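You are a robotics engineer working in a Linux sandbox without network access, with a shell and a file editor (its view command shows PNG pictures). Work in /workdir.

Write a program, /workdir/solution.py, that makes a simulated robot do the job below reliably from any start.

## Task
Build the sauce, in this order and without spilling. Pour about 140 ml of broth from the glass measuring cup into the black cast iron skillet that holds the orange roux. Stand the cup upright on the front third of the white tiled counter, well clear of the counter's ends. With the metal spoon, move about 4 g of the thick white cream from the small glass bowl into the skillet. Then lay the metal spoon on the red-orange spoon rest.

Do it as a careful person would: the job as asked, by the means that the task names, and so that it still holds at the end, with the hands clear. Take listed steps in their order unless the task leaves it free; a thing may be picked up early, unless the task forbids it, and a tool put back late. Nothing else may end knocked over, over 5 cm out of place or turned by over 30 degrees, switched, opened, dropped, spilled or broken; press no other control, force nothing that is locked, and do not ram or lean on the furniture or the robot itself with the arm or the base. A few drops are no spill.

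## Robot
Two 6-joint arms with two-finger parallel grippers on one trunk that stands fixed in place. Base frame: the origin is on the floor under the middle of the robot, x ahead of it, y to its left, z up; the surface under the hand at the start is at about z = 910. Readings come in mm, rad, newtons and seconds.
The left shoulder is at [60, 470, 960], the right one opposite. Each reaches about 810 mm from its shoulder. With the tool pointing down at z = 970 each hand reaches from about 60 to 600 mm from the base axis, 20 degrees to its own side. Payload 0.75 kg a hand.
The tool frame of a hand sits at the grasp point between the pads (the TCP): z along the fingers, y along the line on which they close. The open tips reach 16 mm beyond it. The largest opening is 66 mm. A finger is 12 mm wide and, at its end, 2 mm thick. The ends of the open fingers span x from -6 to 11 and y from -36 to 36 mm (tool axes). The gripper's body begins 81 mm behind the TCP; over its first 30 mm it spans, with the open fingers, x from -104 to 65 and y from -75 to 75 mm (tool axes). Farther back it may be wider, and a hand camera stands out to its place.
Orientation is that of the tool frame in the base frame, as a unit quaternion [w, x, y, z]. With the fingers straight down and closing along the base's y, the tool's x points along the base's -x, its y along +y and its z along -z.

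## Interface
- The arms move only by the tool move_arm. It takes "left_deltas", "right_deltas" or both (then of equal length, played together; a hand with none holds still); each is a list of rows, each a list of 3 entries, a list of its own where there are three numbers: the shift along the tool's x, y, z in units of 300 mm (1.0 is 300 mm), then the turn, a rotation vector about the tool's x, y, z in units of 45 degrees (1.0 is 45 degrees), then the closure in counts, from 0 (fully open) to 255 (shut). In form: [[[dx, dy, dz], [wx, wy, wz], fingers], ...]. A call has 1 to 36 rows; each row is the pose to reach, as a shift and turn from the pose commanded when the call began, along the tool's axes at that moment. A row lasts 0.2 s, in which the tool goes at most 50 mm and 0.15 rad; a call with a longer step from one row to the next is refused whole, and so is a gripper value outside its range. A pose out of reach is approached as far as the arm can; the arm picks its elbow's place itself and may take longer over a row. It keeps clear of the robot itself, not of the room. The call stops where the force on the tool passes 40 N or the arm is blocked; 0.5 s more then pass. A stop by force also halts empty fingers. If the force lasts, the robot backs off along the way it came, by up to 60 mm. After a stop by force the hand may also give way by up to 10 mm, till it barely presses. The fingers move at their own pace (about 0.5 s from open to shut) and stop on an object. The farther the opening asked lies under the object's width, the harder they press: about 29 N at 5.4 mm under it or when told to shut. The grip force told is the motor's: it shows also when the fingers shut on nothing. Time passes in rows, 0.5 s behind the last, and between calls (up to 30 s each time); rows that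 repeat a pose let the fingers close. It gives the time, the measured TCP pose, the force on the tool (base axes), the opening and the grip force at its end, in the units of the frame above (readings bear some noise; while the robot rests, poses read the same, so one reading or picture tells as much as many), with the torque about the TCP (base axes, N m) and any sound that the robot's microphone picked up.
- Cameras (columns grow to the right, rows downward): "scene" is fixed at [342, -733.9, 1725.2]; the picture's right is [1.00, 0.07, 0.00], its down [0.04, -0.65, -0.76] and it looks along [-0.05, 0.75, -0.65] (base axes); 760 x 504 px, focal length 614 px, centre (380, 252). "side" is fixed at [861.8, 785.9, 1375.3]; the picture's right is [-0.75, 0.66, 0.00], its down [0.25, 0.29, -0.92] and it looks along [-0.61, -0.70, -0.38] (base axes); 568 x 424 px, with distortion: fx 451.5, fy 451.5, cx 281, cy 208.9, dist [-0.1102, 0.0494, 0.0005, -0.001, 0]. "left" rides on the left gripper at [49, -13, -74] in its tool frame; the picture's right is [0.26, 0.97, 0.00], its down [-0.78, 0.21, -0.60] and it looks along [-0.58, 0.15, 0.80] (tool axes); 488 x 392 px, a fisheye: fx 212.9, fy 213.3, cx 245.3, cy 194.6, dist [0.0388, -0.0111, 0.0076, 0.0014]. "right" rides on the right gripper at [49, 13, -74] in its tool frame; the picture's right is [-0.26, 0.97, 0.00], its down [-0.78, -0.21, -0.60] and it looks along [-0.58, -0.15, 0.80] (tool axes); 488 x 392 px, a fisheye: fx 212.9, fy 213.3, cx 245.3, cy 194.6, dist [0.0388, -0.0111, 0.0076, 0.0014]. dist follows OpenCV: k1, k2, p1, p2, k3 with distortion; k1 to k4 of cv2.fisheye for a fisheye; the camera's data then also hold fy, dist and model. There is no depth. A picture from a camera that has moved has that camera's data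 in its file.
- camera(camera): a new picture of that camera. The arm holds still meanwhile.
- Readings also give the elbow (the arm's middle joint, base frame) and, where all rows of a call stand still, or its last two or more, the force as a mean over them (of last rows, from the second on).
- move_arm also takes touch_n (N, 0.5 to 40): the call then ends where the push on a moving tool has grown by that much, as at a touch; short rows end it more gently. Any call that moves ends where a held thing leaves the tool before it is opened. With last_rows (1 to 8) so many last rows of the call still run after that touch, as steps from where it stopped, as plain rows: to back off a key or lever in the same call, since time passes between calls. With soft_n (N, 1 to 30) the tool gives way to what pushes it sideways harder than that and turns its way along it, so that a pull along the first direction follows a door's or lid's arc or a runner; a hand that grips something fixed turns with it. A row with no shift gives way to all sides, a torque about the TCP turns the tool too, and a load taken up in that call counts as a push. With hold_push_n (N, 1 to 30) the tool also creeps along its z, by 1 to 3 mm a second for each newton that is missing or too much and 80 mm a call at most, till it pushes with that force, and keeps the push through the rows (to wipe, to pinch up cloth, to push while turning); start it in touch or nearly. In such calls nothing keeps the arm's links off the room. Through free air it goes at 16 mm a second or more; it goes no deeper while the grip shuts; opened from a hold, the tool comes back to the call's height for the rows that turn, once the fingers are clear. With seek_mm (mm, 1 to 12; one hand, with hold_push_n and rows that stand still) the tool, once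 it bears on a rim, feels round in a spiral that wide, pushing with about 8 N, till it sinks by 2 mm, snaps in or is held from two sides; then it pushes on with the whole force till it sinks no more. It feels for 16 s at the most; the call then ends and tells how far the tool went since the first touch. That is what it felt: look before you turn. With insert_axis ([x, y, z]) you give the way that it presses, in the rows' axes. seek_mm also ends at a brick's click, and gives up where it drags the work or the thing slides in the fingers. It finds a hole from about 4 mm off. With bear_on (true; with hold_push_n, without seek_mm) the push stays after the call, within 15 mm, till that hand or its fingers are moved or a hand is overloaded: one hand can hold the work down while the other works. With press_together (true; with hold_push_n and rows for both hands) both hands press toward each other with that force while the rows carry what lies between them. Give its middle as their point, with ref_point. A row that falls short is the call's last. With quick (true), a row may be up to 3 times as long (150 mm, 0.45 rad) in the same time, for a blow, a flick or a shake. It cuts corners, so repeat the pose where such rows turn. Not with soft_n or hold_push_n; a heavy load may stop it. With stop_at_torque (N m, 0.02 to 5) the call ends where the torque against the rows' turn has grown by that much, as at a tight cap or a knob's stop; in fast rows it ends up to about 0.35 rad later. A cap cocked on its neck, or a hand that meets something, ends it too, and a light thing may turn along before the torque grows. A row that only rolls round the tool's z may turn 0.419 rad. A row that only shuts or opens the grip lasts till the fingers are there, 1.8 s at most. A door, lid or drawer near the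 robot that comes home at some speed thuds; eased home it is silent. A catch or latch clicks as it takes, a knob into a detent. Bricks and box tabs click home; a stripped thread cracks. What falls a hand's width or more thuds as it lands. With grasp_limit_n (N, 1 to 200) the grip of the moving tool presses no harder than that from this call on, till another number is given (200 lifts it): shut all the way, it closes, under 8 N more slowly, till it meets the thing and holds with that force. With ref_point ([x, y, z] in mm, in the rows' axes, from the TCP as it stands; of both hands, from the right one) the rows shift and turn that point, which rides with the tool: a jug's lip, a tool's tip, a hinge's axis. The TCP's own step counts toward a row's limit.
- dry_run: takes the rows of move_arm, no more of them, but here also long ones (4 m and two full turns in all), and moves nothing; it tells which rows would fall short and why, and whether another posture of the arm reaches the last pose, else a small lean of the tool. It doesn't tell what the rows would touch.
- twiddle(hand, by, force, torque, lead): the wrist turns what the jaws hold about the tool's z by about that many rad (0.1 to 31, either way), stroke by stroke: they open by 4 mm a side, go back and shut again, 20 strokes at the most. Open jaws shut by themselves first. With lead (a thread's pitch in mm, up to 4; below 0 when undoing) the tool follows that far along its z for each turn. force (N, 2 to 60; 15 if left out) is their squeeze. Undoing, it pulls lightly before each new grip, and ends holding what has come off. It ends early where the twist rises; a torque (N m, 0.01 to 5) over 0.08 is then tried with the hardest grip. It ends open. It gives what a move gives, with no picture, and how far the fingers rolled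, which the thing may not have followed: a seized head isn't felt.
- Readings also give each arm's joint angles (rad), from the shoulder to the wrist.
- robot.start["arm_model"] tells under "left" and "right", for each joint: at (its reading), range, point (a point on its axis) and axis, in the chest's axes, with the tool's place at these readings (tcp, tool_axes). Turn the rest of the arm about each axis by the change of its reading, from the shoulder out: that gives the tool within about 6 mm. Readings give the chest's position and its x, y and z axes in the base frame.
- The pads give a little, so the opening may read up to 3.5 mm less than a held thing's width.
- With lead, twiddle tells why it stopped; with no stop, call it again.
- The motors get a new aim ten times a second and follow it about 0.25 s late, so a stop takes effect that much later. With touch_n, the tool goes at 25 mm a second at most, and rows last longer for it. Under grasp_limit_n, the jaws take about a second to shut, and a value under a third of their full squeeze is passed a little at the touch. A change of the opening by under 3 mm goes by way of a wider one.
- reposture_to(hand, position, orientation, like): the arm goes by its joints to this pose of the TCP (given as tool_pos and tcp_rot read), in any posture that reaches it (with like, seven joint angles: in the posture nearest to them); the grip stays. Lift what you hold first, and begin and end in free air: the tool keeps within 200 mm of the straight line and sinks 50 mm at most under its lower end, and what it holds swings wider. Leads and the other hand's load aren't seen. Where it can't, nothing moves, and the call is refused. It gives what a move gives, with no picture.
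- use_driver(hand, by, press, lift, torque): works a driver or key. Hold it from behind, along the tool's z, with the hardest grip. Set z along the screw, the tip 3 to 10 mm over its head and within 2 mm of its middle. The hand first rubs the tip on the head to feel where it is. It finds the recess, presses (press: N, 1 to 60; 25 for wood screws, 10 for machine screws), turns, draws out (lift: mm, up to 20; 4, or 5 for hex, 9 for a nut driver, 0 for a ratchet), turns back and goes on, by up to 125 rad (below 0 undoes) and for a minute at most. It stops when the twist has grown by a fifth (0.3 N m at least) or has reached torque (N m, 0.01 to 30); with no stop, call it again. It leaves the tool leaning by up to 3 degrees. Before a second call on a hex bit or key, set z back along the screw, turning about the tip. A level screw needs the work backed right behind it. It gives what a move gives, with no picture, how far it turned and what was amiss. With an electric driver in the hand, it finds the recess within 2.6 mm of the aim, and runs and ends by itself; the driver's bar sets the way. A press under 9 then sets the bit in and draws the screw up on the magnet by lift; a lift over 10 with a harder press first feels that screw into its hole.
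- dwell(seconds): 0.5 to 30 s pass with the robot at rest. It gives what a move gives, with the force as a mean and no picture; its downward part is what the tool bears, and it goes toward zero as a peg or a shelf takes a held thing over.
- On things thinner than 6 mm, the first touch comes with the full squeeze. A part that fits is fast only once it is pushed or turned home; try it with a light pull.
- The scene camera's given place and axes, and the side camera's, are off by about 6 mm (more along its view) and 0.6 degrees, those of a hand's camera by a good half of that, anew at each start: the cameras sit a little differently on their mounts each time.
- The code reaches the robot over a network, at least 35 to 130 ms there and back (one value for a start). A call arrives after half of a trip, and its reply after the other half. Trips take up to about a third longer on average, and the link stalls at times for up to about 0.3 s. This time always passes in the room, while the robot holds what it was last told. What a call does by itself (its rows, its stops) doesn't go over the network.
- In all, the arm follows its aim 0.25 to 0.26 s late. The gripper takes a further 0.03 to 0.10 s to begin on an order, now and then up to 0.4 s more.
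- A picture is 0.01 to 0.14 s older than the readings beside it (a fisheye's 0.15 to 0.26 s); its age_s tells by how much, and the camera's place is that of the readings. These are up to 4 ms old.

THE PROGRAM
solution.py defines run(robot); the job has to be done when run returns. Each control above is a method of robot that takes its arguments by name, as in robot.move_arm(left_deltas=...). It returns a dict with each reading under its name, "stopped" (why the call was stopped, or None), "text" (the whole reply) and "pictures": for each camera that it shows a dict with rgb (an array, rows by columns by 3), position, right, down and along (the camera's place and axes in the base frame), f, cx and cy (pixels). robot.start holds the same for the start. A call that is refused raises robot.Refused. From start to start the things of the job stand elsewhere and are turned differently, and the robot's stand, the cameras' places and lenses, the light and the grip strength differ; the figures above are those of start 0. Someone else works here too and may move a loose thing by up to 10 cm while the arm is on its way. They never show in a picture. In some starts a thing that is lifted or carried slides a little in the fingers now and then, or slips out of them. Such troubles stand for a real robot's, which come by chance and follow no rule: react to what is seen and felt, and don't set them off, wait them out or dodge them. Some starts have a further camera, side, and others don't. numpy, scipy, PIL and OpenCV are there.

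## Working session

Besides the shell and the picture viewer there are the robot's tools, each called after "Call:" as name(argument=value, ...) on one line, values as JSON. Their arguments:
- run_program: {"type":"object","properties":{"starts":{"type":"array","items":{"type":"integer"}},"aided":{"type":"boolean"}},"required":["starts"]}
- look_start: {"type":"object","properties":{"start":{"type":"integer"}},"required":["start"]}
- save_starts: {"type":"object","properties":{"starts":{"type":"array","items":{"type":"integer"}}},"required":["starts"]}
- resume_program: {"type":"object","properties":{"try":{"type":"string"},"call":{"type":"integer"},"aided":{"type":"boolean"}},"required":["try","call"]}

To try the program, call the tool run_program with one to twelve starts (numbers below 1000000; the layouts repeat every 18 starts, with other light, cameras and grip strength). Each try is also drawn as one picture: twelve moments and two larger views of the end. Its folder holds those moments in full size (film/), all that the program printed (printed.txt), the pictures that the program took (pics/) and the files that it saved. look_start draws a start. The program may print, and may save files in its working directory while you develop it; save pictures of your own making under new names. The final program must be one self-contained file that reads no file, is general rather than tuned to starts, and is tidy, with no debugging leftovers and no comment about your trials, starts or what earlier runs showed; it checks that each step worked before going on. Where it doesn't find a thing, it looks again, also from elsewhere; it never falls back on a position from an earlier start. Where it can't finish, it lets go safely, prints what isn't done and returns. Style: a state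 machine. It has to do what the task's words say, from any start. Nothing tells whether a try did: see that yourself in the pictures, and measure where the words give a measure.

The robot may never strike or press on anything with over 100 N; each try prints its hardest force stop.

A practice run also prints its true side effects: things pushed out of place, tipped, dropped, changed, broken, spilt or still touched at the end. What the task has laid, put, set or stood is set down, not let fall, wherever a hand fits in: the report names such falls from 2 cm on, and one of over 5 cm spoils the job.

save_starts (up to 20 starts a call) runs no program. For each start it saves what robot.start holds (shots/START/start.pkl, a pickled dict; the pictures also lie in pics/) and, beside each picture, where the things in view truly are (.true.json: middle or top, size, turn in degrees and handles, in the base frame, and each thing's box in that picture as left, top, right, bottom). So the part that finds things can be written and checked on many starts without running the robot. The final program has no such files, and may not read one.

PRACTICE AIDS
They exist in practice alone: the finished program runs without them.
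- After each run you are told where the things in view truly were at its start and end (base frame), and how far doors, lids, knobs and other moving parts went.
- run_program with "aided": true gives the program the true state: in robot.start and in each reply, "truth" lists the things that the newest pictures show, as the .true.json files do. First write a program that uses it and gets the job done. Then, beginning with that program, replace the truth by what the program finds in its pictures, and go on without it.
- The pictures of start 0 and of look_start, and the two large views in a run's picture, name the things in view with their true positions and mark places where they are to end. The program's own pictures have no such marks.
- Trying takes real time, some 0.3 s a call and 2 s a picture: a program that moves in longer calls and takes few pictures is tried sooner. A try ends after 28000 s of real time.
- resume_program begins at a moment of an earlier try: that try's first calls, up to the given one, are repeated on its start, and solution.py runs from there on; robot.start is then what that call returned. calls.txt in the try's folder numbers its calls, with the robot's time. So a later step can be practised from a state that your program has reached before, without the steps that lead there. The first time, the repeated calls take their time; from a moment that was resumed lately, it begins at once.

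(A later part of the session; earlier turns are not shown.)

```bash
cd /workdir; cat src/a_base.py src/c_fit.py
```

```text
"""Builds the sauce: pours the broth, stands the cup, adds the cream, lays the spoon on its rest.

Lengths are in mm, volumes in ml, masses in g. Named angles (yaw, pitch, roll, tilt) are in
degrees; joint angles and rotation vectors are in radians.
"""
import copy
from collections import Counter
from contextlib import suppress
from typing import Callable, NamedTuple

import cv2
import numpy as np
from scipy.spatial.transform import Rotation

BROTH_ML = 140.0
CREAM_G = 4.0
COUNTER_Z = 910.0
UP = np.array([0.0, 0.0, 1.0])


class Trouble(Exception):
    """A step did not work."""


# ---------------------------------------------------------------- geometry

def turn(vector):
    return Rotation.from_rotvec(np.asarray(vector, float)).as_matrix()


def turn_vector(matrix):
    return Rotation.from_matrix(matrix).as_rotvec()


def attitude(yaw, pitch=0.0, roll=0.0):
    """Axes whose x heads to yaw and dips by pitch, rolled about that x."""
    return Rotation.from_euler("ZYX", [yaw, pitch, roll], degrees=True).as_matrix()


def tool_axes(yaw, pitch, roll=0.0):
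    """Fingers heading to yaw and dipping by pitch; with no roll the camera is underneath."""
    return attitude(yaw, pitch + 90) @ attitude(roll)


def heading(yaw):
    return attitude(yaw)[:, 0]


def bearing(vector):
    return float(np.degrees(np.arctan2(vector[1], vector[0])))


def unit(vectors):
    return vectors / (np.linalg.norm(vectors, axis=-1, keepdims=True) + 1e-12)


def apart(a, b):
    """The level distance between two points."""
    return float(np.hypot(a[0] - b[0], a[1] - b[1]))


def grid(*ranges):
    return np.stack(np.meshgrid(*ranges), -1).reshape(-1, len(ranges)).astype(float)


def ease(count):
    t = np.arange(1, count + 1) / count
    return t * t * (3 - 2 * t)


class Pose:
    """A place and a set of axes; a @ b chains them, and pose(points) maps points."""

    def __init__(self, pos, rot=None):
        self.pos = np.array(pos, float)
        self.rot = np.eye(3) if rot is None else rot

    def __call__(self, points):
        return np.asarray(points, float) @ self.rot.T + self.pos

    def __matmul__(self, other):
        return Pose(self(other.pos), self.rot @ other.rot)

    @classmethod
    def placing(cls, point, place, rot):
        """The pose with these axes that has one of its own points at a given place."""
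        return cls(np.asarray(place, float) - rot @ np.asarray(point, float), rot)

    @classmethod
    def about(cls, point, rot, shift=(0, 0, 0)):
        """A turn about a point, and then a shift."""
        return cls.placing(point, np.add(point, shift), rot)

    def inverse(self):
        return Pose(-self.rot.T @ self.pos, self.rot.T)

    def shifted(self, shift):
        return Pose(self.pos + shift, self.rot)

    def angle_to(self, other):
        return float(np.linalg.norm(turn_vector(self.rot.T @ other.rot)))

    @property
    def yaw(self):
        return bearing(self.rot[:, 0])

    @property
    def pitch(self):
        return float(np.degrees(np.arctan2(-self.rot[2, 0], self.rot[2, 2])))


# ---------------------------------------------------------------- pictures

class View:
    """A picture of a hand's fisheye camera, with the joint angles and poses it was taken at."""

    def __init__(self, picture, angles):
        self.rgb = np.asarray(picture["rgb"], np.float32)
        self.angles, self.tool, self.pose = angles, None, None
        self.focal = np.array([picture["f"], picture.get("fy", picture["f"])])
        self.centre = np.array([picture["cx"], picture["cy"]])
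        self.dist = np.r_[1.0, picture["dist"]][::-1]
        lit = (cv2.blur(self.rgb.max(-1), (3, 3)) > 10).astype(np.uint8)
        self.clear = self.lit = cv2.erode(lit, np.ones((7, 7), np.uint8), borderValue=0) > 0

    def pixels_of(self, rays):
        across = np.hypot(rays[..., 0], rays[..., 1]) + 1e-9
        angle = np.arctan2(across, rays[..., 2])
        bent = angle * np.polyval(self.dist, angle ** 2)
        return rays[..., :2] * (bent / across)[..., None] * self.focal + self.centre

    def project(self, points):
        return self.pixels_of(self.pose.inverse()(points))

    def without(self, *bodies):
        """This view with what lies behind some bodies left out; each is the hull of its points."""
        mask = np.zeros(self.lit.shape, np.uint8)
        for points in bodies:
            cv2.fillConvexPoly(mask, cv2.convexHull(np.round(self.project(points)).astype(np.int32)), 1)
        view = copy.copy(self)
        view.clear = self.clear & (cv2.dilate(mask, np.ones((9, 9), np.uint8)) == 0)
        return view


def sample(image, pixels):
    """The image's values at an array (rows, columns, 2) of pixels; zero outside it."""
    pixels = pixels.astype(np.float32)
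    return cv2.remap(np.asarray(image, np.float32), pixels[..., 0], pixels[..., 1], cv2.INTER_LINEAR)


def straight_edges(view):
    """The planes through the camera and each straight edge: normals, lengths, middle rays."""
    grey = np.sqrt(view.rgb[..., 1:].mean(-1) * 255)
    detector = cv2.createLineSegmentDetector(cv2.LSD_REFINE_STD, 0.8, 0.6, 1.2)
    focal, half = 260.0, 300
    u, v = np.meshgrid(np.arange(-half, half + 1.0), np.arange(-half, half + 1.0))
    rays = np.dstack([u, v, np.full(u.shape, focal)])
    found = [np.zeros((0, 2, 3))]
    for aside in ([-0.45, -0.6, 0], [-0.45, 0.6, 0], [0.45, -0.6, 0], [0.45, 0.6, 0]):
        flat = sample(grey, view.pixels_of(rays @ turn(aside).T)).astype(np.uint8)
        lines = detector.detect(flat)[0]
        if lines is not None:
            ends = np.dstack([lines.reshape(-1, 2, 2) - half, np.full((len(lines), 2), focal)])
            found.append(unit(ends @ turn(aside).T))
    ends = np.concatenate(found)
    normals = np.cross(ends[:, 0], ends[:, 1])
    lengths = np.linalg.norm(normals, axis=1)
    if not len(ends):
        return normals, lengths, normals
    keep = (lengths > 0.18) & (sample(view.clear, view.pixels_of(ends)) > 0.5).all(1)
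    return unit(normals[keep]), lengths[keep], unit(ends[keep].mean(1))


# ---------------------------------------------------------------- fitting outlines

def brightness(view):
    return view.rgb.max(-1) / 255


def warmth(view):
    """Near 1 for broth, roux and the spoon rest; near 0 for white, grey and black."""
    red, blue = view.rgb[..., 0], view.rgb[..., 2]
    return (red - blue) / (red + 40)


def glow(view):
    """High for what is both bright and orange."""
    return (view.rgb[..., 0] - view.rgb[..., 2]) / 255


def yellowness(view):
    """Near 1 for broth and roux, near 0 for the spoon rest and for white."""
    green, blue = view.rgb[..., 1], view.rgb[..., 2]
    return np.clip((green - blue) / (green + 40) - 0.2, 0, 1) * 1.6


def redness(view):
    """Near 1 for the spoon rest, near 0 for broth and for white."""
    red, green = view.rgb[..., 0], view.rgb[..., 1]
    return np.clip((red - green) / (red + 40) - 0.15, 0, 1) * 2


def circle(radius, z, count=72, span=(0, 360)):
    """Points of a level circle, anticlockwise from above."""
    angles = np.radians(np.linspace(*span, count))
    return np.column_stack([radius * np.cos(angles), radius * np.sin(angles), np.full(count, float(z))])


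def polyline(corners, spacing):
    corners = np.asarray(corners, float)
    way = np.r_[0, np.cumsum(np.linalg.norm(np.diff(corners, axis=0), axis=1))]
    at = np.linspace(0, way[-1], int(way[-1] / spacing) + 2)
    return np.column_stack([np.interp(at, way, corners[:, k]) for k in range(3)])


def mirrored(profile, spacing):
    """The outline, anticlockwise from above, given by rows of x, half width and height."""
    half = np.array(profile, float)
    return polyline(np.vstack([half * [1, -1, 1], half[::-1]]), spacing)


def edge_field(image, seen, sign, contrast):
    """The slope of an image as a complex number of size up to 1, with its angle doubled if it has no sign."""
    slope = (cv2.Sobel(image, -1, 1, 0) + 1j * cv2.Sobel(image, -1, 0, 1)) * seen / (4 * contrast)
    slope = slope / np.sqrt(np.abs(slope) ** 2 + 1)
    slope = slope * sign if sign else slope ** 2
    return [cv2.GaussianBlur(part, (0, 0), 0.7) for part in (slope.real, slope.imag)]


class Edge:
    """A curve that should lie on an edge of an image.

    curve(values) gives its points, anticlockwise as the camera sees them. Outwards the image
    rises (sign 1), falls (-1) or does either (0). shown(values) tells which points nothing hides.
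    """

    def __init__(self, view, image, curve, sign, contrast, shown=None):
        self.view, self.curve, self.sign, self.contrast, self.shown = view, curve, sign, contrast, shown
        self.image = cv2.GaussianBlur(np.asarray(image, np.float32), (0, 0), 0.7)
        self.clear = view.clear.astype(np.float32)

    def pixels(self, values):
        pixels = self.view.project(self.curve(values))
        return (pixels[1:] + pixels[:-1]) / 2

    def normals(self, values):
        return unit(np.diff(self.view.project(self.curve(values)), axis=0))[:, ::-1] * [-1, 1]

    def unhidden(self, values):
        shown = np.ones(len(self.curve(values)), bool) if self.shown is None else self.shown(values)
        return shown[1:] & shown[:-1]

    def agreement(self, values, changes):
        """How much edge runs along the curve, for each of many small changes of the values."""
        pixels, normals = self.pixels(values), self.normals(values) @ [1, 1j]
        slope = np.array([self.pixels(values + step) - pixels for step in np.eye(len(values)) * 1e-3]) / 1e-3
        trials = pixels + np.tensordot(changes, slope, 1)
        normals = normals ** (1 if self.sign else 2) * self.unhidden(values)
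        real, imaginary = edge_field(self.image, self.clear, self.sign, self.contrast)
        return sample(real, trials) @ normals.real + sample(imaginary, trials) @ normals.imag

    def search(self, values, reach):
        """For each point: its outward normal, the edge's pixel, whether it is in view, and its weight."""
        offsets = np.arange(-reach - 1.5, reach + 1.6, 0.5)
        middles, normals = self.pixels(values), self.normals(values)
        lines = middles[:, None] + normals[:, None] * offsets[:, None]
        clear, profile = sample(self.clear, lines) > 0.5, sample(self.image, lines)
        visible = clear[:, np.abs(offsets) <= 3].all(1) & self.unhidden(values)
        rise = (profile[:, 4:] - profile[:, :-4]) * clear[:, 2:-2]
        rise, offsets = np.abs(rise) if self.sign == 0 else self.sign * rise, offsets[2:-2]
        before, at, after = rise[:, :-2], rise[:, 1:-1], rise[:, 2:]
        merit = (at >= before) * (at > after) * np.sqrt(np.maximum(at, 0)) / (1 + (offsets[1:-1] / reach) ** 2)
        pick = np.arange(len(merit)), merit.argmax(1)
        finer = (after - before)[pick] / (4 * np.maximum((2 * at - before - after)[pick], 1e-6))
        found = middles + normals * (offsets[1:-1][pick[1]] + np.clip(finer, -0.25, 0.25))[:, None]
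        weight = np.clip(at[pick] / self.contrast - 0.5, 0, 1) * (merit[pick] > 0) * visible
        return normals, found, visible, weight


class Fit:
    """Moves a model's values, which are expected within their spread, until its curves lie on their edges.

    support tells for each edge what share of its points in view found it, and seen what share is in view.
    """

    def __init__(self, edges, expected, spread, tries=5, reaches=(4, 3, 2, 2)):
        self.edges, self.expected, self.spread = edges, np.array(expected, float), np.array(spread, float)
        draws = np.random.default_rng(0).normal(size=(6000, len(spread)))
        merits = sum(edge.agreement(self.expected, draws * self.spread) for edge in edges)
        starts = self.expected + self.spread * draws[np.argsort(-merits)[:tries]]
        self.values = max((self.descend(start, reaches) for start in [self.expected, *starts]), key=self.merit)
        tallies = [self.tally(edge, self.values) for edge in edges]
        self.support = [float(hits.sum() / max(visible.sum(), 1)) for hits, visible in tallies]
        self.seen = [float(visible.mean()) for _, visible in tallies]

    @staticmethod
    def tally(edge, values):
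        normals, found, visible, weight = edge.search(values, 2)
        return weight * np.exp(-((edge.pixels(values) - found) * normals).sum(1) ** 4 / 2), visible

    def merit(self, values):
        hits = sum(self.tally(edge, values)[0].sum() for edge in self.edges)
        return hits - 0.5 * (((values - self.expected) / self.spread) ** 2).sum()

    def descend(self, values, reaches):
        for reach in reaches:
            searches = [edge.search(values, reach) for edge in self.edges]
            normals, found, _, weights = (np.concatenate(part) for part in zip(*searches))

            def misses(at):
                return ((np.concatenate([edge.pixels(at) for edge in self.edges]) - found) * normals).sum(1)

            miss = misses(values)
            slope = np.column_stack([misses(values + 0.01 * step) - miss for step in np.diag(self.spread)]) / 0.01
            shift = np.zeros(len(values))
            for width in (1.0, 0.6, 0.4, 0.3):
                weight = weights / (1 + ((miss + slope @ shift) / (width * reach)) ** 2) ** 2 / (0.5 * reach) ** 2
                shift = -np.linalg.solve((slope.T * weight) @ slope + np.eye(len(values)),
                                         slope.T @ (weight * miss) + (values - self.expected) / self.spread)
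            values = values + shift * self.spread
        return values
```

```bash
cd /workdir; cat src/b_arm.py; cat src/z_rec.py src/x10.py
```

```text
# ---------------------------------------------------------------- arms

JOINTS = [0, 1, 3, 4, 5, 6]
OPEN, AJAR, NARROW, SHUT = 0, 130, 170, 255
FINGERTIP = np.array([5.3, 0.0, 16.0])
FINGER_END = np.array([[15.6, 44.2, -10], [10.4, 32.9, 16], [0.3, 32.8, 16], [-8.4, 35.0, -10]])
FINGER = np.vstack([[[-25, 95, -70], [10, 95, -55], [24, 72, -30], [25, 60, -22], [17.5, 48, -19]], FINGER_END,
                    [[-28, 39, -68], [-25, 95, -70]]])
NARROW_HAND = np.array([FINGERTIP + [across * (6 + 0.35 * back), side * (14 + 0.7 * back), -back]
                        for back in range(0, 71, 5) for across in (-1, 0, 1) for side in (-1, 0, 1)])
BODY_ROW = 330


def fit_mount(views, mount):
    """The camera's pose on the hand, from the ends of the open fingers against the brightest background."""
    view = copy.copy(views[0])
    view.pose, view.clear = mount, view.lit
    image = np.max([brightness(each) for each in views], 0)

    def moved(values):
        return mount @ Pose(values[:3], turn(values[3:]))

    def finger(side):
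        outline = polyline(FINGER_END * [1, side, 1], 2.5)[::side]
        return Edge(view, image, lambda values: (mount @ moved(values).inverse())(outline), 1, 0.1)

    fit = Fit([finger(1), finger(-1)], np.zeros(6), [3, 3, 6, 0.005, 0.005, 0.005])
    if min(fit.support) < 0.5:
        raise Trouble("the fingers do not show against the counter")
    return moved(fit.values)


def fit_offsets(chain, mount, views):
    """Six joint offsets and a turn of the camera that make the room's straight edges square."""
    spread = np.radians([0.8, 0.4, 0.4, 3.0, 3.0, 3.0, 0.2, 0.2, 0.2])
    edges = [straight_edges(view) for view in views]
    lengths = np.concatenate([length for _, length, _ in edges])
    if len(lengths) < 30:
        raise Trouble("too few straight edges are in view")

    def state(offsets):
        parts = []
        for view, (normals, _, middles) in zip(views, edges):
            tool, slope = chain.motion(view.angles + offsets[:6])
            rot = tool.rot @ turn(offsets[6:]) @ mount.rot
            planes = normals @ rot.T
            parts.append((planes, np.cross(planes[:, None], np.eye(3)) @ np.hstack([slope[3:], tool.rot]),
                          middles @ rot.T))
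        planes, slopes, middles = (np.concatenate(part) for part in zip(*parts))
        return planes, slopes, np.hypot(0.0012 / lengths[:, None] * np.sqrt(1 - middles ** 2), 0.002)

    offsets, rows = np.zeros(9), np.arange(len(lengths))
    planes, slopes, sigma = state(offsets)
    trials = np.radians(grid(*[np.arange(-10.5, 11, 1.5)] * 3))
    miss = (planes + np.einsum("nkj,tj->tnk", slopes[..., 3:6], trials)) / np.hypot(sigma, 0.016)
    offsets[3:6] = trials[(np.exp(-0.5 * miss ** 2).max(-1) @ lengths ** 1.5).argmax()]
    for step in range(25):
        planes, slopes, sigma = state(offsets)
        width = np.hypot(sigma, 0.016 * 0.8 ** step)
        axis = np.abs(planes / width).argmin(1)
        miss, width, slope = planes[rows, axis], width[rows, axis], slopes[rows, axis]
        weight = np.exp(-0.125 * (miss / width) ** 2) / width ** 2
        offsets -= np.linalg.solve((slope.T * weight) @ slope + np.diag(spread ** -2),
                                   slope.T @ (weight * miss) + offsets / spread ** 2)
    return offsets


class Chain:
    """The kinematics of one arm."""

    def __init__(self, start, side):
        model = start["arm_model"][side]
        chest = Pose(start["chest position"], np.array(start["chest axes"]).T)
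        self.zero = np.array(model["at"])[JOINTS]
        self.low, self.high = np.array(model["range"])[JOINTS].T
        self.points = chest(np.array(model["point"])[JOINTS])
        self.axes = unit(np.array(model["axis"])[JOINTS] @ chest.rot.T)
        self.tool = chest @ Pose(model["tcp"], turn(turn_vector(np.array(model["tool_axes"]).T)))
        self.shoulder = self.points[0]

    def motion(self, angles):
        """The tool's pose and its Jacobian."""
        link, axes, points = Pose([0, 0, 0]), [], []
        turns = turn(self.axes * (angles - self.zero)[:, None])
        for axis, point, rot in zip(self.axes, self.points, turns):
            axes.append(link.rot @ axis)
            points.append(link(point))
            link = link @ Pose.about(point, rot)
        tool = link @ self.tool
        return tool, np.hstack([np.cross(axes, tool.pos - points), axes]).T

    def forward(self, angles):
        return self.motion(angles)[0]

    def inverse(self, goal, seed, margin=0.0):
        """The joint angles nearest to the goal, and whether they reach it."""
        angles, scale = np.array(seed, float), np.array([300, 300, 300, 1, 1, 1.0])
        for _ in range(40):
            tool, slope = self.motion(angles)
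            miss = np.r_[goal.pos - tool.pos, turn_vector(goal.rot @ tool.rot.T)] / scale
            if np.abs(miss).max() < 2e-4:
                break
            slope = slope / scale[:, None]
            step = slope.T @ np.linalg.solve(slope @ slope.T + 1e-4 * np.eye(6), miss)
            step *= min(1, 0.4 / (np.abs(step).max() + 1e-12))
            angles = np.clip(angles + step, self.low + margin, self.high - margin)
        return angles, np.abs(miss).max() < 1e-3


class Arm:
    """Moves one hand in true coordinates, making up for joint offsets, sag and friction."""

    FRICTION_BAND = np.array([0.005, 0.011, 0.008, 0.005, 0.005, 0.006])

    def __init__(self, robot, side):
        self.robot, self.side = robot, side
        self.chain = Chain(robot.start, side)
        self.reply, self.grip = robot.start, OPEN
        self.offsets, self.calibrated = np.zeros(6), False
        self.lag = np.column_stack([np.zeros(6), self.FRICTION_BAND])
        self.lag_cov = np.array([np.diag([0.006 ** 2, 0.002 ** 2])] * 6)
        self.sense = np.zeros(6)
        self.commanded, self.aim = self.reading(), self.reading()
        picture = robot.start["pictures"][side]
        axes = turn(turn_vector(np.column_stack([picture["right"], picture["down"], picture["along"]])))
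        self.mount = Pose([48.7, 13.0 if side == "right" else -13.0, -74.0], self.pose().rot.T @ axes)

    def reading(self):
        w, x, y, z = self.reply[f"{self.side}_tcp_rot"]
        told = Pose(self.reply[f"{self.side}_tool_pos"], Rotation.from_quat([x, y, z, w]).as_matrix())
        return self.chain.inverse(told, np.array(self.reply[f"{self.side}_joint angles"])[JOINTS], -0.3)[0]

    def pose(self):
        return self.chain.forward(self.reading() + self.offsets)

    def goal(self):
        return self.chain.forward(self.aim)

    def width(self):
        return self.reply[f"{self.side}_width"]

    def look(self):
        picture = self.robot.camera(camera=self.side)["pictures"][self.side]
        view = View(picture, self.reading())
        self.place(view)
        return view

    def place(self, view):
        """Gives a view its pose, and hides the fingers in it."""
        view.tool = self.chain.forward(view.angles + self.offsets)
        view.pose = view.tool @ self.mount
        view.clear = view.lit & ~self.finger_mask(view)

    def finger_mask(self, view):
        mask = np.zeros(view.lit.shape, np.uint8)
        for side in (1, -1):
            outline = (FINGER - [0, (66 - self.width()) / 2, 0]) * [1, side, 1]
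            pixels = view.project(view.tool(polyline(outline, 4)))
            cv2.fillPoly(mask, [np.round(pixels).astype(np.int32)], 1)
        mask[BODY_ROW:] = 1
        return cv2.dilate(mask, np.ones((7, 7), np.uint8)) > 0

    def calibrate(self, views):
        """Finds the camera's place from the open fingers, and the joint offsets from the room's edges."""
        self.mount = fit_mount(views, self.mount)
        for view in views:
            self.place(view)
        found = fit_offsets(self.chain, self.mount, views)
        self.aim = self.aim + found[:6]
        self.chain.low, self.chain.high = self.chain.low + found[:6], self.chain.high + found[:6]
        self.offsets, self.calibrated = found[:6], True
        self.mount = Pose.placing(self.mount.inverse()(FINGERTIP), FINGERTIP, turn(found[6:]) @ self.mount.rot)
        for view in views:
            self.place(view)

    def solve(self, goal, margin=0.03):
        """Joint angles for a pose, elbow up; None where there are none."""
        swing = np.sign(self.chain.axes[0, 2]) * np.radians(bearing(goal.pos - self.chain.shoulder))
        for roll in (self.aim[5], -2, 0, 2):
            angles, reached = self.chain.inverse(goal, [swing, 0, 1.5, 0, 1.3, roll], margin)
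            if reached and abs(angles[3]) < 2.2:
                return angles
        return None

    def raised(self, pose, height):
        """A pose that much higher, with the fingers more upright and the hand drawn in as far as the reach needs."""
        lean, inward = np.cross(UP, pose.rot[:, 2]), unit((self.chain.shoulder - pose.pos) * [1, 1, 0])
        poses = [Pose(pose.pos + max(height, 0) * (UP + slant * inward), turn(share * lean) @ pose.rot)
                 for share, slant in ((0, 0), (0.5, 0), (1, 0), (1, 0.4))]
        return next((each for each in poses if self.solve(each, 0.05) is not None), poses[0])

    def lift(self, z, **options):
        """Goes up to a height over the counter."""
        height = COUNTER_Z + z - self.goal().pos[2]
        if height > 1:
            self.go(self.raised(self.goal(), height), **options)

    def send(self, commands, **options):
        """Plays joint commands as rows; tells whether all of them ran."""
        limit = np.array([47, 0.14]) * (3 if options.get("quick") else 1)
        rows, last = [], self.commanded
        for angles in commands:
            a, b = self.chain.forward(last), self.chain.forward(angles)
            excess = (np.array([np.linalg.norm(b.pos - a.pos), a.angle_to(b)]) / limit).max()
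            parts = 1 if excess < 1 else int(np.ceil(1.3 * excess))
            rows += [last + (angles - last) * (k + 1) / parts for k in range(parts)]
            last = angles
        for first in range(0, len(rows), 36):
            if not self.play(rows[first:first + 36], options):
                self.commanded = self.reading()
                self.aim = self.commanded + self.offsets
                self.expect_new_load()
                return False
        return True

    def play(self, rows, options):
        """One call of the arm; tells whether it got to the last row. After a refusal the arm is read anew."""
        back = self.chain.forward(self.commanded).inverse()
        steps = [back @ self.chain.forward(angles) for angles in rows]
        deltas = [[(step.pos / 300).tolist(), (turn_vector(step.rot) * 4 / np.pi).tolist(), self.grip]
                  for step in steps]
        self.commanded = rows[-1]
        try:
            self.reply = self.robot.move_arm(**{f"{self.side}_deltas": deltas}, **options)
            return not self.reply["stopped"] and "out of reach" not in self.reply["text"]
        except self.robot.Refused as refusal:
            print(f"{self.side} arm: {refusal}")
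        for _ in range(3):
            with suppress(self.robot.Refused):
                self.reply = self.robot.dwell(seconds=0.5)
                break
        return np.abs(self.reading() - self.commanded).max() < 0.05

    def follow(self, aims, hold=1, learn=True, **options):
        """Follows true joint angles, and learns from the lag that is left at the end."""
        before = last = self.reading() + self.offsets
        commands = []
        for aim in aims:
            moved = np.abs(aim - last) > 0.0015
            self.sense = np.where(moved, np.sign(aim - last), self.sense)
            last = np.where(moved, aim, last)
            commands.append(aim - self.offsets - self.lag[:, 0] + 0.85 * self.sense * self.lag[:, 1])
        self.aim = aims[-1]
        if not self.send(commands + commands[-1:] * hold, **options):
            raise Trouble(f"the {self.side} arm was stopped ({self.reply['stopped'] or 'out of reach'})")
        if learn:
            lag = self.reading() - self.commanded
            self.lag_cov[:, 0, 0] += (0.002 + 0.01 * min(0.5, np.abs(self.aim - before)[1:].max())) ** 2
            for joint, cov in enumerate(self.lag_cov):
                row = np.array([1, -self.sense[joint]])
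                gain = cov @ row / (row @ cov @ row + 0.002 ** 2)
                self.lag[joint] += gain * (lag[joint] - row @ self.lag[joint])
                cov -= np.outer(gain, row @ cov)

    def trace(self, poses, **options):
        """Goes through tool poses, one to a row."""
        aims = [self.aim]
        for pose in poses:
            angles, reached = self.chain.inverse(pose, aims[-1])
            if not reached:
                raise Trouble(f"the {self.side} arm cannot reach {np.round(pose.pos)}")
            aims.append(angles)
        self.follow(aims[1:], **options)

    def go(self, goal, about=(0, 0, 0), step=35.0, swivel=0.11, **options):
        """Moves so that one point of the tool's frame runs along a straight line."""
        start = self.goal()
        a, b, twist = start(about), goal(about), turn_vector(start.rot.T @ goal.rot)
        way = np.linalg.norm(b - a) + np.linalg.norm(about) * np.linalg.norm(twist)
        count = int(np.ceil(1.5 * max(1, way / step, np.linalg.norm(twist) / swivel)))
        self.trace([Pose.placing(about, a + (b - a) * t, start.rot @ turn(twist * t)) for t in ease(count)],
                   **options)

    def swing(self, goal, pace=1.0):
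        """Moves through free air by the joints."""
        end = self.solve(goal)
        if end is None:
            raise Trouble(f"the {self.side} arm cannot reach {np.round(goal.pos)}")
        poses = [self.chain.forward(self.aim + (end - self.aim) * t) for t in np.linspace(0, 1, 21)]
        rows = 20 * max(max(np.linalg.norm(a.pos - b.pos) / 100, a.angle_to(b) / 0.35)
                        for a, b in zip(poses, poses[1:]))
        self.follow([self.aim + (end - self.aim) * t for t in ease(int(1.5 * rows / pace) + 2)], quick=True)

    def settle(self, within=1.5):
        """Makes up for what the hand is short of its aim; tells whether nothing was in its way."""
        for _ in range(3):
            now, goal, lag = self.pose(), self.goal(), self.lag.copy()
            short = np.linalg.norm(now.pos - goal.pos)
            if short < within and now.angle_to(goal) < 0.012:
                break
            self.follow([self.aim])
            if short > 2.5 and np.linalg.norm(self.pose().pos - now.pos) < 0.2 * short:
                self.lag = lag
                return False
        return True

    def expect_new_load(self):
        """The sag that is seen next counts for more than what was learnt so far."""
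        self.lag_cov[:, 0, 0] += 0.01 ** 2

    def hold_still(self, rows):
        self.send([self.commanded] * rows)

    def set_grip(self, grip, rows=3):
        self.grip = grip
        self.hold_still(rows)




# ================================================================ development wrapper
import pickle as _pickle, time as _time, traceback as _tb, inspect as _inspect
np.set_printoptions(suppress=True, linewidth=220, precision=2)
LOG = []
JOBS = []
_NAMES = ('measuring cup', 'spoon', 'prep bowl', 'spoon rest', 'cast iron skillet', 'front counter')
TRUTH = {}
_OUT = []
_print = print
def dbg(*a):
    if not _OUT: _OUT.append(open('debug.txt', 'w'))
    _print(*[round(float(x), 2) if isinstance(x, (float, np.floating)) else x for x in a], file=_OUT[0], flush=True)
def print(*a):
    _print(*a); dbg('>>>', *a)
def _tag():
    f = _inspect.currentframe(); out = []
    while f:
        if isinstance(f.f_locals.get('self'), Job) and f.f_code.co_name not in ('run', '<lambda>'): out.append(f.f_code.co_name)
        f = f.f_back
    return '.'.join(out[::-1])
def _state():
    j = JOBS[0]; o = {}
    for k, v in j.__dict__.items():
        if isinstance(v, Pose): o[k] = (v.pos.copy(), v.rot.copy())
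        elif isinstance(v, (float, np.floating, np.ndarray)): o[k] = v
    return o


class Recorder:
    def __init__(s, robot):
        s._r = robot; s.start = robot.start; s.Refused = robot.Refused; s.n = 0; s.note(robot.start)

    def note(s, r):
        for t in r.get('truth') or []:
            if t['name'] in _NAMES: TRUTH[t['name']] = t

    def __getattr__(s, name):
        def call(**kw):
            t = _time.time(); r = getattr(s._r, name)(**kw); s.n += 1; s.note(r)
            LOG.append(dict(kind=name, n=s.n, kw=kw, wall=_time.time() - t, tag=_tag(), r=dict(r)))
            if name != 'camera':
                extra = [l for l in r['text'].split('\n') if not l.startswith(('time', 'left_', 'right_', 'chest', 'left joints', 'right joints'))]
                if extra: dbg('   #', s.n, extra)
            return r
        return call


_look, _follow, _grip, _init = Arm.look, Arm.follow, Arm.set_grip, Job.__init__
def _short(n):
    t = TRUTH.get(n)
    return t and (t['centre'], t['yaw'], t['tilt'], t['foot_top_z'][0])
def look(s, *a, **k):
    v = _look(s, *a, **k)
    LOG[-1].update(side=s.side, pos=v.pose.pos, rot=v.pose.rot, reading=s.reading(), offsets=s.offsets.copy(), mount=(s.mount.pos.copy(), s.mount.rot.copy()), truth=dict(TRUTH), width=s.width(), job=_state())
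    dbg(f"   [pic {sum(e['kind']=='camera' for e in LOG)-1} call {LOG[-1]['n']} {s.side} {LOG[-1]['tag']}]", _short('spoon' if s.side == 'left' else 'measuring cup'))
    return v
def show(s):
    p, g = s.pose(), s.goal(); r = s.reply; e = LOG[-1]
    e.update(side=s.side, pos=p.pos, rot=p.rot, truth=dict(TRUTH))
    dbg(f"   #{e['n']} t={r['time']} w{e['wall']:.0f} {s.side[0]} {e['tag']} aim {np.round(g.pos,1)} err {np.round(p.pos-g.pos,1)} rot {np.round(np.degrees(turn_vector(p.rot@g.rot.T)),1)} F {r[s.side+'_force']} w {s.width()} q {np.round(s.aim,2)}", _short('spoon' if s.side == 'left' else 'measuring cup'))
def follow(s, *a, **k):
    _follow(s, *a, **k); show(s)
def set_grip(s, *a, **k):
    _grip(s, *a, **k); show(s)
def init(s, robot):
    _init(s, robot); JOBS[:] = [s]
Arm.look, Arm.follow, Arm.set_grip, Job.__init__ = look, follow, set_grip, init
_run = run
def run(robot):
    t = _time.time()
    try:
        _run(Recorder(robot))
    except Exception:
        print(_tb.format_exc()[-900:])
    finally:
        _pickle.dump(LOG, open('log.pkl', 'wb')); _pickle.dump(dict(globals().get('START') or robot.start), open('start.pkl', 'wb'))
        _pickle.dump({a.side: (a.offsets, a.mount.pos, a.mount.rot) for a in (JOBS[0].left, JOBS[0].right)}, open('cal.pkl', 'wb'))
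        print('wall', round(_time.time() - t), 'began', _time.strftime('%H:%M:%S', _time.gmtime(t)))


def _run(robot):
    job = Job(robot)
    job.take_spoon = lambda: None
    job.take_spoon.__name__ = 'end'
    plan = {(346, 224): 'tip', (364, 165): 'poured', (386, 420): 'carry'}
    done = []
    def when():
        return plan.get(tuple(int(v) for v in TRUTH['spoon']['centre'][:2]))
    def weaken():
        if done: return
        done.append(1); arm = job.right
        arm.send([arm.commanded] * 3, grasp_limit_n=2); show(arm)
        arm.send([arm.commanded] * 2, grasp_limit_n=200); show(arm)
        print('weakened', when(), arm.width(), _short('measuring cup'))
    watch, pan = job.watch_cup, job.watch_pan
    def watch_cup(*a):
        tilt = job.cup_tilt()
        if when() == 'tip' and 15 < tilt < 30 or when() == 'poured' and tilt > 40: weaken()
        return watch(*a)
    def watch_pan():
        if when() == 'carry': weaken()
        return pan()
    job.watch_cup, job.watch_pan = watch_cup, watch_pan
    job.run()
```

```bash
cd /workdir; cat src/e_find.py src/f_spoon.py; cat dev/t44.py dev/t62.py
```

```text
# ---------------------------------------------------------------- finding things on the counter

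SURE = 0.5
CUP_SETBACK = 132.0


class Outline(NamedTuple):
    """A closed curve of a thing, how it shows (see Edge), and by how much its height may be off."""
    points: np.ndarray
    image: Callable
    sign: int
    contrast: float
    slack: float = 0.0


class Sighting(NamedTuple):
    sureness: float
    pose: Pose
    support: float


def standing(place, yaw=0.0):
    return Pose([place[0], place[1], COUNTER_Z], attitude(yaw))


def clearance(points, drums):
    """How far some points keep from upright drums, each given by its foot, radius and height."""
    return min(np.maximum(np.hypot(*(points - foot)[:, :2].T) - radius, (points - foot)[:, 2] - height).min()
               for foot, radius, height in drums)


def top_view(view, image, xs, ys, z):
    """An image as it lies on a level plane, with rows along y, and where the camera sees that plane well."""
    x, y = np.meshgrid(xs, ys)
    points = np.dstack([x, y, np.full(x.shape, z)])
    pixels, rays = view.project(points), unit(view.pose.pos - points)
    return sample(image, pixels), (sample(view.clear, pixels) > 0.99) & (rays[..., 2] > 0.55)


class Shape:
    """A thing on the counter, known by its outlines; it may be turned, and may have rocked so far about its x."""

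    CELL = 2.0

    def __init__(self, name, outlines, turns=False, rocks=0.0):
        self.name, self.outlines, self.turns, self.rocks = name, outlines, turns, rocks
        self.top = max(outline.points[:, 2].max() for outline in outlines) * UP
        self.radius = max(np.linalg.norm(outline.points[:, :2], axis=1).max() for outline in outlines)

    def match(self, view, middle, reach, yaws):
        """The pose near a point at which the outlines run along the most edges."""
        rim = int(self.radius / self.CELL) + 2
        cells = np.arange(-int(reach / self.CELL) - rim, int(reach / self.CELL) + rim + 1) * self.CELL
        layers = []
        for outline in self.outlines:
            image = cv2.GaussianBlur(outline.image(view), (0, 0), 0.7)
            flat, seen = top_view(view, image, middle[0] + cells, middle[1] + cells,
                                  middle[2] + outline.points[:, 2].mean())
            seen = cv2.erode(seen.astype(np.float32), np.ones((3, 3)))
            layers.append(edge_field(flat, seen, outline.sign, outline.contrast) + [seen])
        best = -1.0, None
        for yaw in yaws:
            along = shown = 0
            for outline, layer in zip(self.outlines, layers):
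                points = outline.points[:, :2] @ [1, 1j] * np.exp(1j * np.radians(yaw)) / self.CELL
                normals = np.exp(1j * np.angle(-1j * np.diff(points)) * (1 if outline.sign else 2))
                spots = np.round((points[1:] + points[:-1]) / 2) + rim * (1 + 1j)
                kernels = np.zeros((2 * rim + 1, 2 * rim + 1, 3), np.float32)
                np.add.at(kernels, (spots.imag.astype(int), spots.real.astype(int)),
                          np.column_stack([normals.real, normals.imag, np.abs(normals)]) / len(spots))
                sums = [cv2.matchTemplate(layer[k], kernels[..., k], cv2.TM_CCORR) for k in range(3)]
                along, shown = along + sums[0] + sums[1], shown + sums[2]
            scores = along / (0.6 * shown + 0.4 * len(layers))
            row, column = np.unravel_index(scores.argmax(), scores.shape)
            if scores[row, column] > best[0]:
                best = scores[row, column], Pose(middle + [cells[rim + column], cells[rim + row], 0], attitude(yaw))
        return best[1]

    def fit(self, view, guess, enough=0.6):
        """How sure it is that the thing stands near a guess, if that much of it is in view, and its pose."""
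        def pose_of(values):
            return Pose(guess.pos + values[:3], attitude(guess.yaw + values[3]))

        def edge(outline):
            def curve(values):
                rocked = Pose.about(self.top, attitude(0, 0, values[5] * self.rocks))
                return (pose_of(values) @ rocked)(outline.points + values[4] * outline.slack * UP)

            return Edge(view, outline.image(view), curve, outline.sign, outline.contrast)

        spread = [2.5, 2.5, 2, 1.5 if self.turns else 0.01, 1, 1]
        fit = Fit([edge(each) for each in self.outlines], np.zeros(6), spread)
        sureness = np.prod(fit.support) ** (1 / len(fit.support)) * min(1, np.mean(fit.seen) / enough)
        return Sighting(float(sureness), pose_of(fit.values), float(np.mean(fit.support)))

    def sight(self, view, guess=None, enough=0.6):
        """The thing as one view shows it: near the guess if it is still there, else anywhere."""
        near = Sighting(0.0, None, 0.0) if guess is None else self.fit(view, guess, enough)
        if near.sureness > 0.7:
            return near
        yaws = range(0, 360, 4) if self.turns else [0]
        found = self.fit(view, self.match(view, standing(view.pose.pos).pos, 260, yaws))
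        return found if found.sureness >= 1.2 * near.sureness else near


def bare_counter(views, xs, ys):
    """Where any of the views shows plain white counter, with rows along y."""
    bare = np.zeros((len(ys), len(xs)), bool)
    for view in views:
        light, seen = top_view(view, cv2.medianBlur(brightness(view), 5), xs, ys, COUNTER_Z)
        if seen.any():
            warm = top_view(view, cv2.medianBlur(warmth(view), 5), xs, ys, COUNTER_Z)[0]
            bare |= seen & (light > 0.6 * np.percentile(light[seen], 85)) & (warm < 0.3)
    return bare


def place_for_cup(views, cup, pan):
    """The free spot nearest to the cup that is in the counter's front third and far from its ends."""
    cell = 4.0
    xs, ys = np.arange(100, 600, cell), cup.pos[1] + np.arange(-400, 400, cell)
    x, y = np.meshgrid(xs, ys)
    bare = bare_counter(views, xs, ys) | (np.hypot(x - cup.pos[0], y - cup.pos[1]) < 85)
    share = bare.mean(0)
    edge = int(np.argmax(share[4:] - share[:-4])) + 2
    middle = min(edge + int(CUP_SETBACK / cell), len(xs) - 1)
    room = cv2.distanceTransform(bare.astype(np.uint8), cv2.DIST_L2, 5)[:, middle] * cell
    run = np.r_[ys[bare[:, edge + 5:middle].mean(1) > 0.7], pan.pos[1]]
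    fits = (room > 70) & (ys > run.min() + 170) & (ys < run.max() - 170)
    if not fits.any():
        raise Trouble("no free spot is seen on the front of the counter")
    return np.array([xs[middle], min(ys[fits], key=lambda at: abs(at - cup.pos[1])), COUNTER_Z])


# ---------------------------------------------------------------- the spoon, its rest and the cream
# The spoon's frame lies on the counter under its middle, with x toward the tip; the rest's x points to its head.

SPOON_HANDLE = [(30, 2.9, 16), (16, 2.6, 17.5), (0, 2.8, 15.5), (-40, 4.4, 10), (-70, 5.3, 5.5), (-88, 5.2, 3),
                (-93, 4, 2), (-94.5, 0, 2)]
SPOON_HEAD = [(x, half, 14.5) for x, half in [
    (33.5, 0), (35.4, 6.9), (40.2, 12.9), (46, 16.4), (53, 18.9), (60, 19.8), (68, 19.2), (76, 17.1), (84, 13.5),
    (90, 9.3), (93.5, 4.7), (94.5, 0)]]
REST_RIM = [(x, half, 12) for x, half in [
    (-115, 0), (-113, 9), (-107, 17), (-98, 21.5), (-90, 22), (-40, 23), (-15, 24), (0, 27), (15, 33), (30, 40.5),
    (45, 46), (65, 49), (82, 46.5), (97, 38), (108, 25), (114, 10), (115, 0)]]
SPOON_TIP = np.array([94.5, 0.0, 14.5])
SPOON_DISH = np.array([62.0, 0.0, 4.0])
SPOON_PINCH = np.array([16.0, 0.0, 17.5])
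SPOON_GRASP = Pose.placing(FINGERTIP, [16, 0, 5.5], tool_axes(180, 115))
SPOON_PULLS = [Pose.placing(FINGERTIP, [x, 0, z + 0.12 * abs(roll)], attitude(0, pitch, roll) @ SPOON_GRASP.rot)
               for roll in (0, 15, -15, 30, -30) for x, z in ((16, 7.5), (-22, 5.5), (-45, 4.3)) for pitch in (0, 20)]
SPOON_SLIDE = ([1.2, 0.5, 0.8, 0.7, 1.5, 2], [3, 1, 2, 2, 7, 8])
REST_DRUMS = [(65, 50), (10, 32), (-25, 25), (-60, 25), (-92, 25)]
CREAM_Z = 29.7
DIP_DEPTH = 10.7
GRAMS_PER_MM = 2.0

SPOON = Shape("spoon", [Outline(mirrored(SPOON_HANDLE, 5), brightness, 0, 0.06),
                        Outline(mirrored(SPOON_HEAD, 3), brightness, 0, 0.06)], turns=True, rocks=10.0)
SPOON_BODY = np.vstack([outline.points for outline in SPOON.outlines])
SPOON_ON_RED = Shape("spoon's head", [Outline(mirrored(SPOON_HEAD, 3) - SPOON_DISH, redness, 1, 0.15, 2.0)], turns=True)
REST = Shape("spoon rest", [Outline(mirrored(REST_RIM, 6), redness, -1, 0.15)], turns=True)
BOWL = Shape("bowl of cream", [Outline(circle(46.8, CREAM_Z), brightness, -1, 0.02),
                               Outline(circle(56.8, 43.2), brightness, 1, 0.03)])


def measure_held_spoon(view, hold, spread):
    """The spoon's pose in the hand, and how well the view bears it out."""
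    def held(values):
        return hold @ Pose.about(SPOON_PINCH, attitude(*values[3:]), values[:3])

    curves = [mirrored(SPOON_HEAD, 2), polyline(SPOON_HANDLE[:2], 2), polyline(SPOON_HANDLE[:2], 2) * [1, -1, 1]]
    edges = [Edge(view, brightness(view), lambda values, curve=curve: (view.tool @ held(values))(curve), 0, 0.05)
             for curve in curves]
    fit = Fit(edges, np.zeros(6), spread)
    return held(fit.values), fit.support[0] * min(1, fit.seen[0] / 0.5)


def cream_on_spoon(view, hold):
    """The mass of the drop of cream on the spoon, from its outline; in the dish it is thicker than at the tip."""
    spoon = view.tool @ hold

    def outline(values):
        x, y, width, stretch = values
        return spoon(circle(width, 0, 48) * [stretch, 1, 1] + [x, y, 11])

    edge = Edge(view, brightness(view), outline, -1, 0.06)
    fits = [Fit([edge], [70, 0, width, 1.22], [5, 1.5, 1.5, 0.13], tries=2) for width in (7, 9.5, 12, 14.5)]
    fit = max(fits, key=lambda each: each.support[0])
    if fit.support[0] < 0.57:
        return 0.0
    x, _, width, stretch = np.abs(fit.values)
    return float(4.1 * (np.pi * stretch * width ** 2 / np.interp(x, [67, 72], [480, 540])) ** 1.8)
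from v import *
C=core()
for d in runs(sys.argv[1]):
    for v in views(C,d,'r:.*watch_cup'):
        if 'let_go' in v.e['tag']: continue
        j=v.e['job']; hold=C.Pose(*j['cup_hold']); level=j['level']; tilt=(v.tool@hold).pitch
        ls=3 if tilt>38 else 2 if 'put_cup' in v.e['tag'] else .5
        a=C.measure_held_cup(v,hold,level,ls,C.CUP_BAR,[0.5,0.3,0.6,1.2,0.7,0.3]); b=C.measure_held_cup(v,hold,level,ls,[-50,0,50],[1.5,.5,4,2,7,.5])
        true=v.truth['measuring cup']['tilt']
        if abs(true-abs(tilt))>2.2 or b.merit>a.merit+4 or a.support<.42:
            print(v.e['run'],v.name[:22].ljust(22),'true',true,'w',v.e['width'],f'prior {tilt:.1f} L{level:.1f}',*[f"| {(v.tool@h.hold).pitch:5.1f} L{h.level:.1f} s{h.support:.2f} m{h.merit:.0f}" for h in(a,b)],flush=True)
import sys,pickle,numpy as np,glob
sys.path.insert(0,'/workdir'); import solution as C
np.set_printoptions(suppress=True,precision=1,linewidth=200)
out=[]
for d in sys.argv[1:]:
    L=pickle.load(open(f'/workdir/runs/{d}/log.pkl','rb')); print('==',d); ref=None
    for e in L:
        if e['kind']!='camera' or e.get('side')!='right' or not(1.5<e['width']<10): continue
        t=e['truth']['measuring cup']; R=C.attitude(t['yaw']+180,t['tilt'])
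        cup=C.Pose.placing([-17,0,49],t['centre'],R)
        tool=C.Pose(e['pos'],e['rot'])@C.Pose(*e['mount']).inverse()
        if ref is None: ref=(tool@C.CUP_GRASP.inverse()).pos-cup.pos
        h=tool.inverse()@cup.shifted(ref)
        print(e['n'],e['tag'][:22].ljust(22),e['width'],'tilt',t['tilt'],'tip',h.inverse()(C.FINGERTIP),'rel',round((C.CUP_GRASP@h).pitch,1),'bar',(C.CUP_GRASP@h)(C.CUP_BAR)-C.CUP_BAR)
```

```bash
cd /workdir; cp -r src src_v4; cat dev/ed.py; sed -n 1,80p dev/v.py; ls runs | tail -30
```

```text
def sub(f,a,b,n=1):
    f='/workdir/src/'+f
    s=open(f).read(); assert s.count(a)>=1,(f,a); open(f,'w').write(s.replace(a,b) if n==0 else s.replace(a,b,n))
def between(f,a,b,new):
    f='/workdir/src/'+f
    s=open(f).read(); i=s.index(a); j=s.index(b,i); open(f,'w').write(s[:i]+new+s[j:])
import sys,glob,re,pickle,numpy as np,cv2,types
from PIL import Image
np.set_printoptions(suppress=True,linewidth=220,precision=2)
def core(parts='a_base c_fit e_find b_arm d_cup f_spoon g_job'):
    m=types.ModuleType('core'); exec(compile(''.join(open(f'/workdir/src/{p}.py').read() for p in parts.split()),'core','exec'),m.__dict__); return m
def runs(spec):
    out=[]
    for s in spec.split(','):
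        n,_,st=s.partition(':'); out+=sorted(glob.glob(f'/workdir/runs/{int(n):03d}_start{st or "*"}'),key=lambda d:int(d.split('start')[-1]))
    return out
def load(d): return pickle.load(open(d+'/log.pkl','rb'))
def pics(d,rx='.'):
    P=[e for e in load(d) if e['kind']=='camera']
    for i,e in enumerate(P): e['i']=i; e['pic']=e['r']['pictures'][e['kw']['camera']]; e['run']=d.split('/')[-1]
    return [e for e in P if re.search(rx,e['kw']['camera'][0]+':'+e['tag'])]
def label(im,t,c=(0,255,0)):
    im=np.ascontiguousarray(np.clip(im,0,255).astype(np.uint8))
    if im.ndim==2: im=np.dstack([im]*3)
    cv2.putText(im,t,(3,13),0,.45,c); return im
def tile(ims,cols,out='/workdir/dev/m1.png'):
    h=max(i.shape[0] for i in ims); w=max(i.shape[1] for i in ims)
    W=np.zeros((h*((len(ims)+cols-1)//cols),w*cols,3),np.uint8)
    for k,i in enumerate(ims): W[(k//cols)*h:(k//cols)*h+i.shape[0],(k%cols)*w:(k%cols)*w+i.shape[1]]=i
    Image.fromarray(W).save(out)
if __name__=='__main__':
    ims=[]; sc=float(sys.argv[4])
    for d in runs(sys.argv[1]):
        for e in pics(d,sys.argv[2]):
            im=e['pic']['rgb']
            if len(sys.argv)>5: x0,y0,x1,y1=map(int,sys.argv[5:9]); im=im[y0:y1,x0:x1]
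            ims.append(label(cv2.resize(im,None,fx=sc,fy=sc,interpolation=cv2.INTER_CUBIC if sc>1 else cv2.INTER_AREA),f"{e['run'].split('start')[-1]}/{e['i']} {e['tag']}"))
    tile(ims,int(sys.argv[3]))
def draw(edges,values,scale=2,box=None,t=''):
    v=edges[0].view; im=cv2.resize(np.clip(v.rgb,0,255).astype(np.uint8),None,fx=scale,fy=scale,interpolation=cv2.INTER_CUBIC)
    for e in edges:
        n,f,vis,w=e.search(values,2); p=e.pixels(values); near=np.abs(((p-f)*n).sum(1))<1.2
        for a,vi,ww,ne in zip(p,vis,w,near):
            if np.abs(a).max()<2000: cv2.circle(im,tuple(np.round(((a+.5)*scale-.5)*16).astype(int)),16,(0,200,0) if vi and ww>.5 and ne else (0,0,255) if vi else (255,0,255),-1,cv2.LINE_AA,4)
    if box is not None:
        x0,y0,x1,y1=[int(b*scale) for b in box]; im=im[max(y0,0):y1,max(x0,0):x1]
    return label(im,t,(0,160,0))
class _R: pass
def views(C,d,rx='.'):
    """calibrated views of a logged run"""
    import os
    L=load(d); P=pics(d); s=int(d.split('start')[-1])
    r=_R(); r.start=pickle.load(open(d+'/start.pkl','rb')) if os.path.exists(d+'/start.pkl') else pickle.load(open(f'/workdir/shots/{s}/start.pkl','rb'))
    arms={h:C.Arm(r,h) for h in('left','right')}; out=[]
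    def mk(e):
        a=arms[e['side']]; a.reply={e['side']+'_width':e['width']}; v=C.View(e['pic'],e['reading']); a.place(v); v.e=e; v.name=f"{s}/{e['i']} {e['tag']}"; v.arm=a; v.truth=e['truth']; return v
    f=d+'/cal.pkl'
    if os.path.exists(f):
        for h,(o,p,R) in pickle.load(open(f,'rb')).items(): arms[h].offsets=o; arms[h].mount=C.Pose(p,R)
    else:
        for h,a in arms.items():
            S=[mk(e) for e in P if e['side']==h and (e['tag'].lower()=='survey' or ('023_' in d and e['i'] in(10,11,18,19,23,26,28)))]
            if S:
                fm=C.fit_mount; C.fit_mount=lambda V,m:fm([v for v in V if v.e['tag'].lower()=='survey'],m); pl=a.place
                def place(v): a.reply={h+'_width':v.e['width']}; pl(v)
                a.place=place; a.calibrate(S); C.fit_mount=fm; a.place=pl
        pickle.dump({h:(a.offsets,a.mount.pos,a.mount.rot) for h,a in arms.items()},open(f,'wb'))
    return [mk(e) for e in P if re.search(rx,e['side'][0]+':'+e['tag'])]
042_start101
042_start102
042_start104
042_start105
042_start106
042_start14
042_start2
043_start101
043_start20
043_start22
043_start3
044_start10
044_start19
044_start20
044_start21
044_start22
044_start23
044_start30
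045_start200
045_start201
045_start202
045_start203
045_start204
045_start205
046_start12
046_start16
046_start20
046_start204
046_start3
046_start5
```

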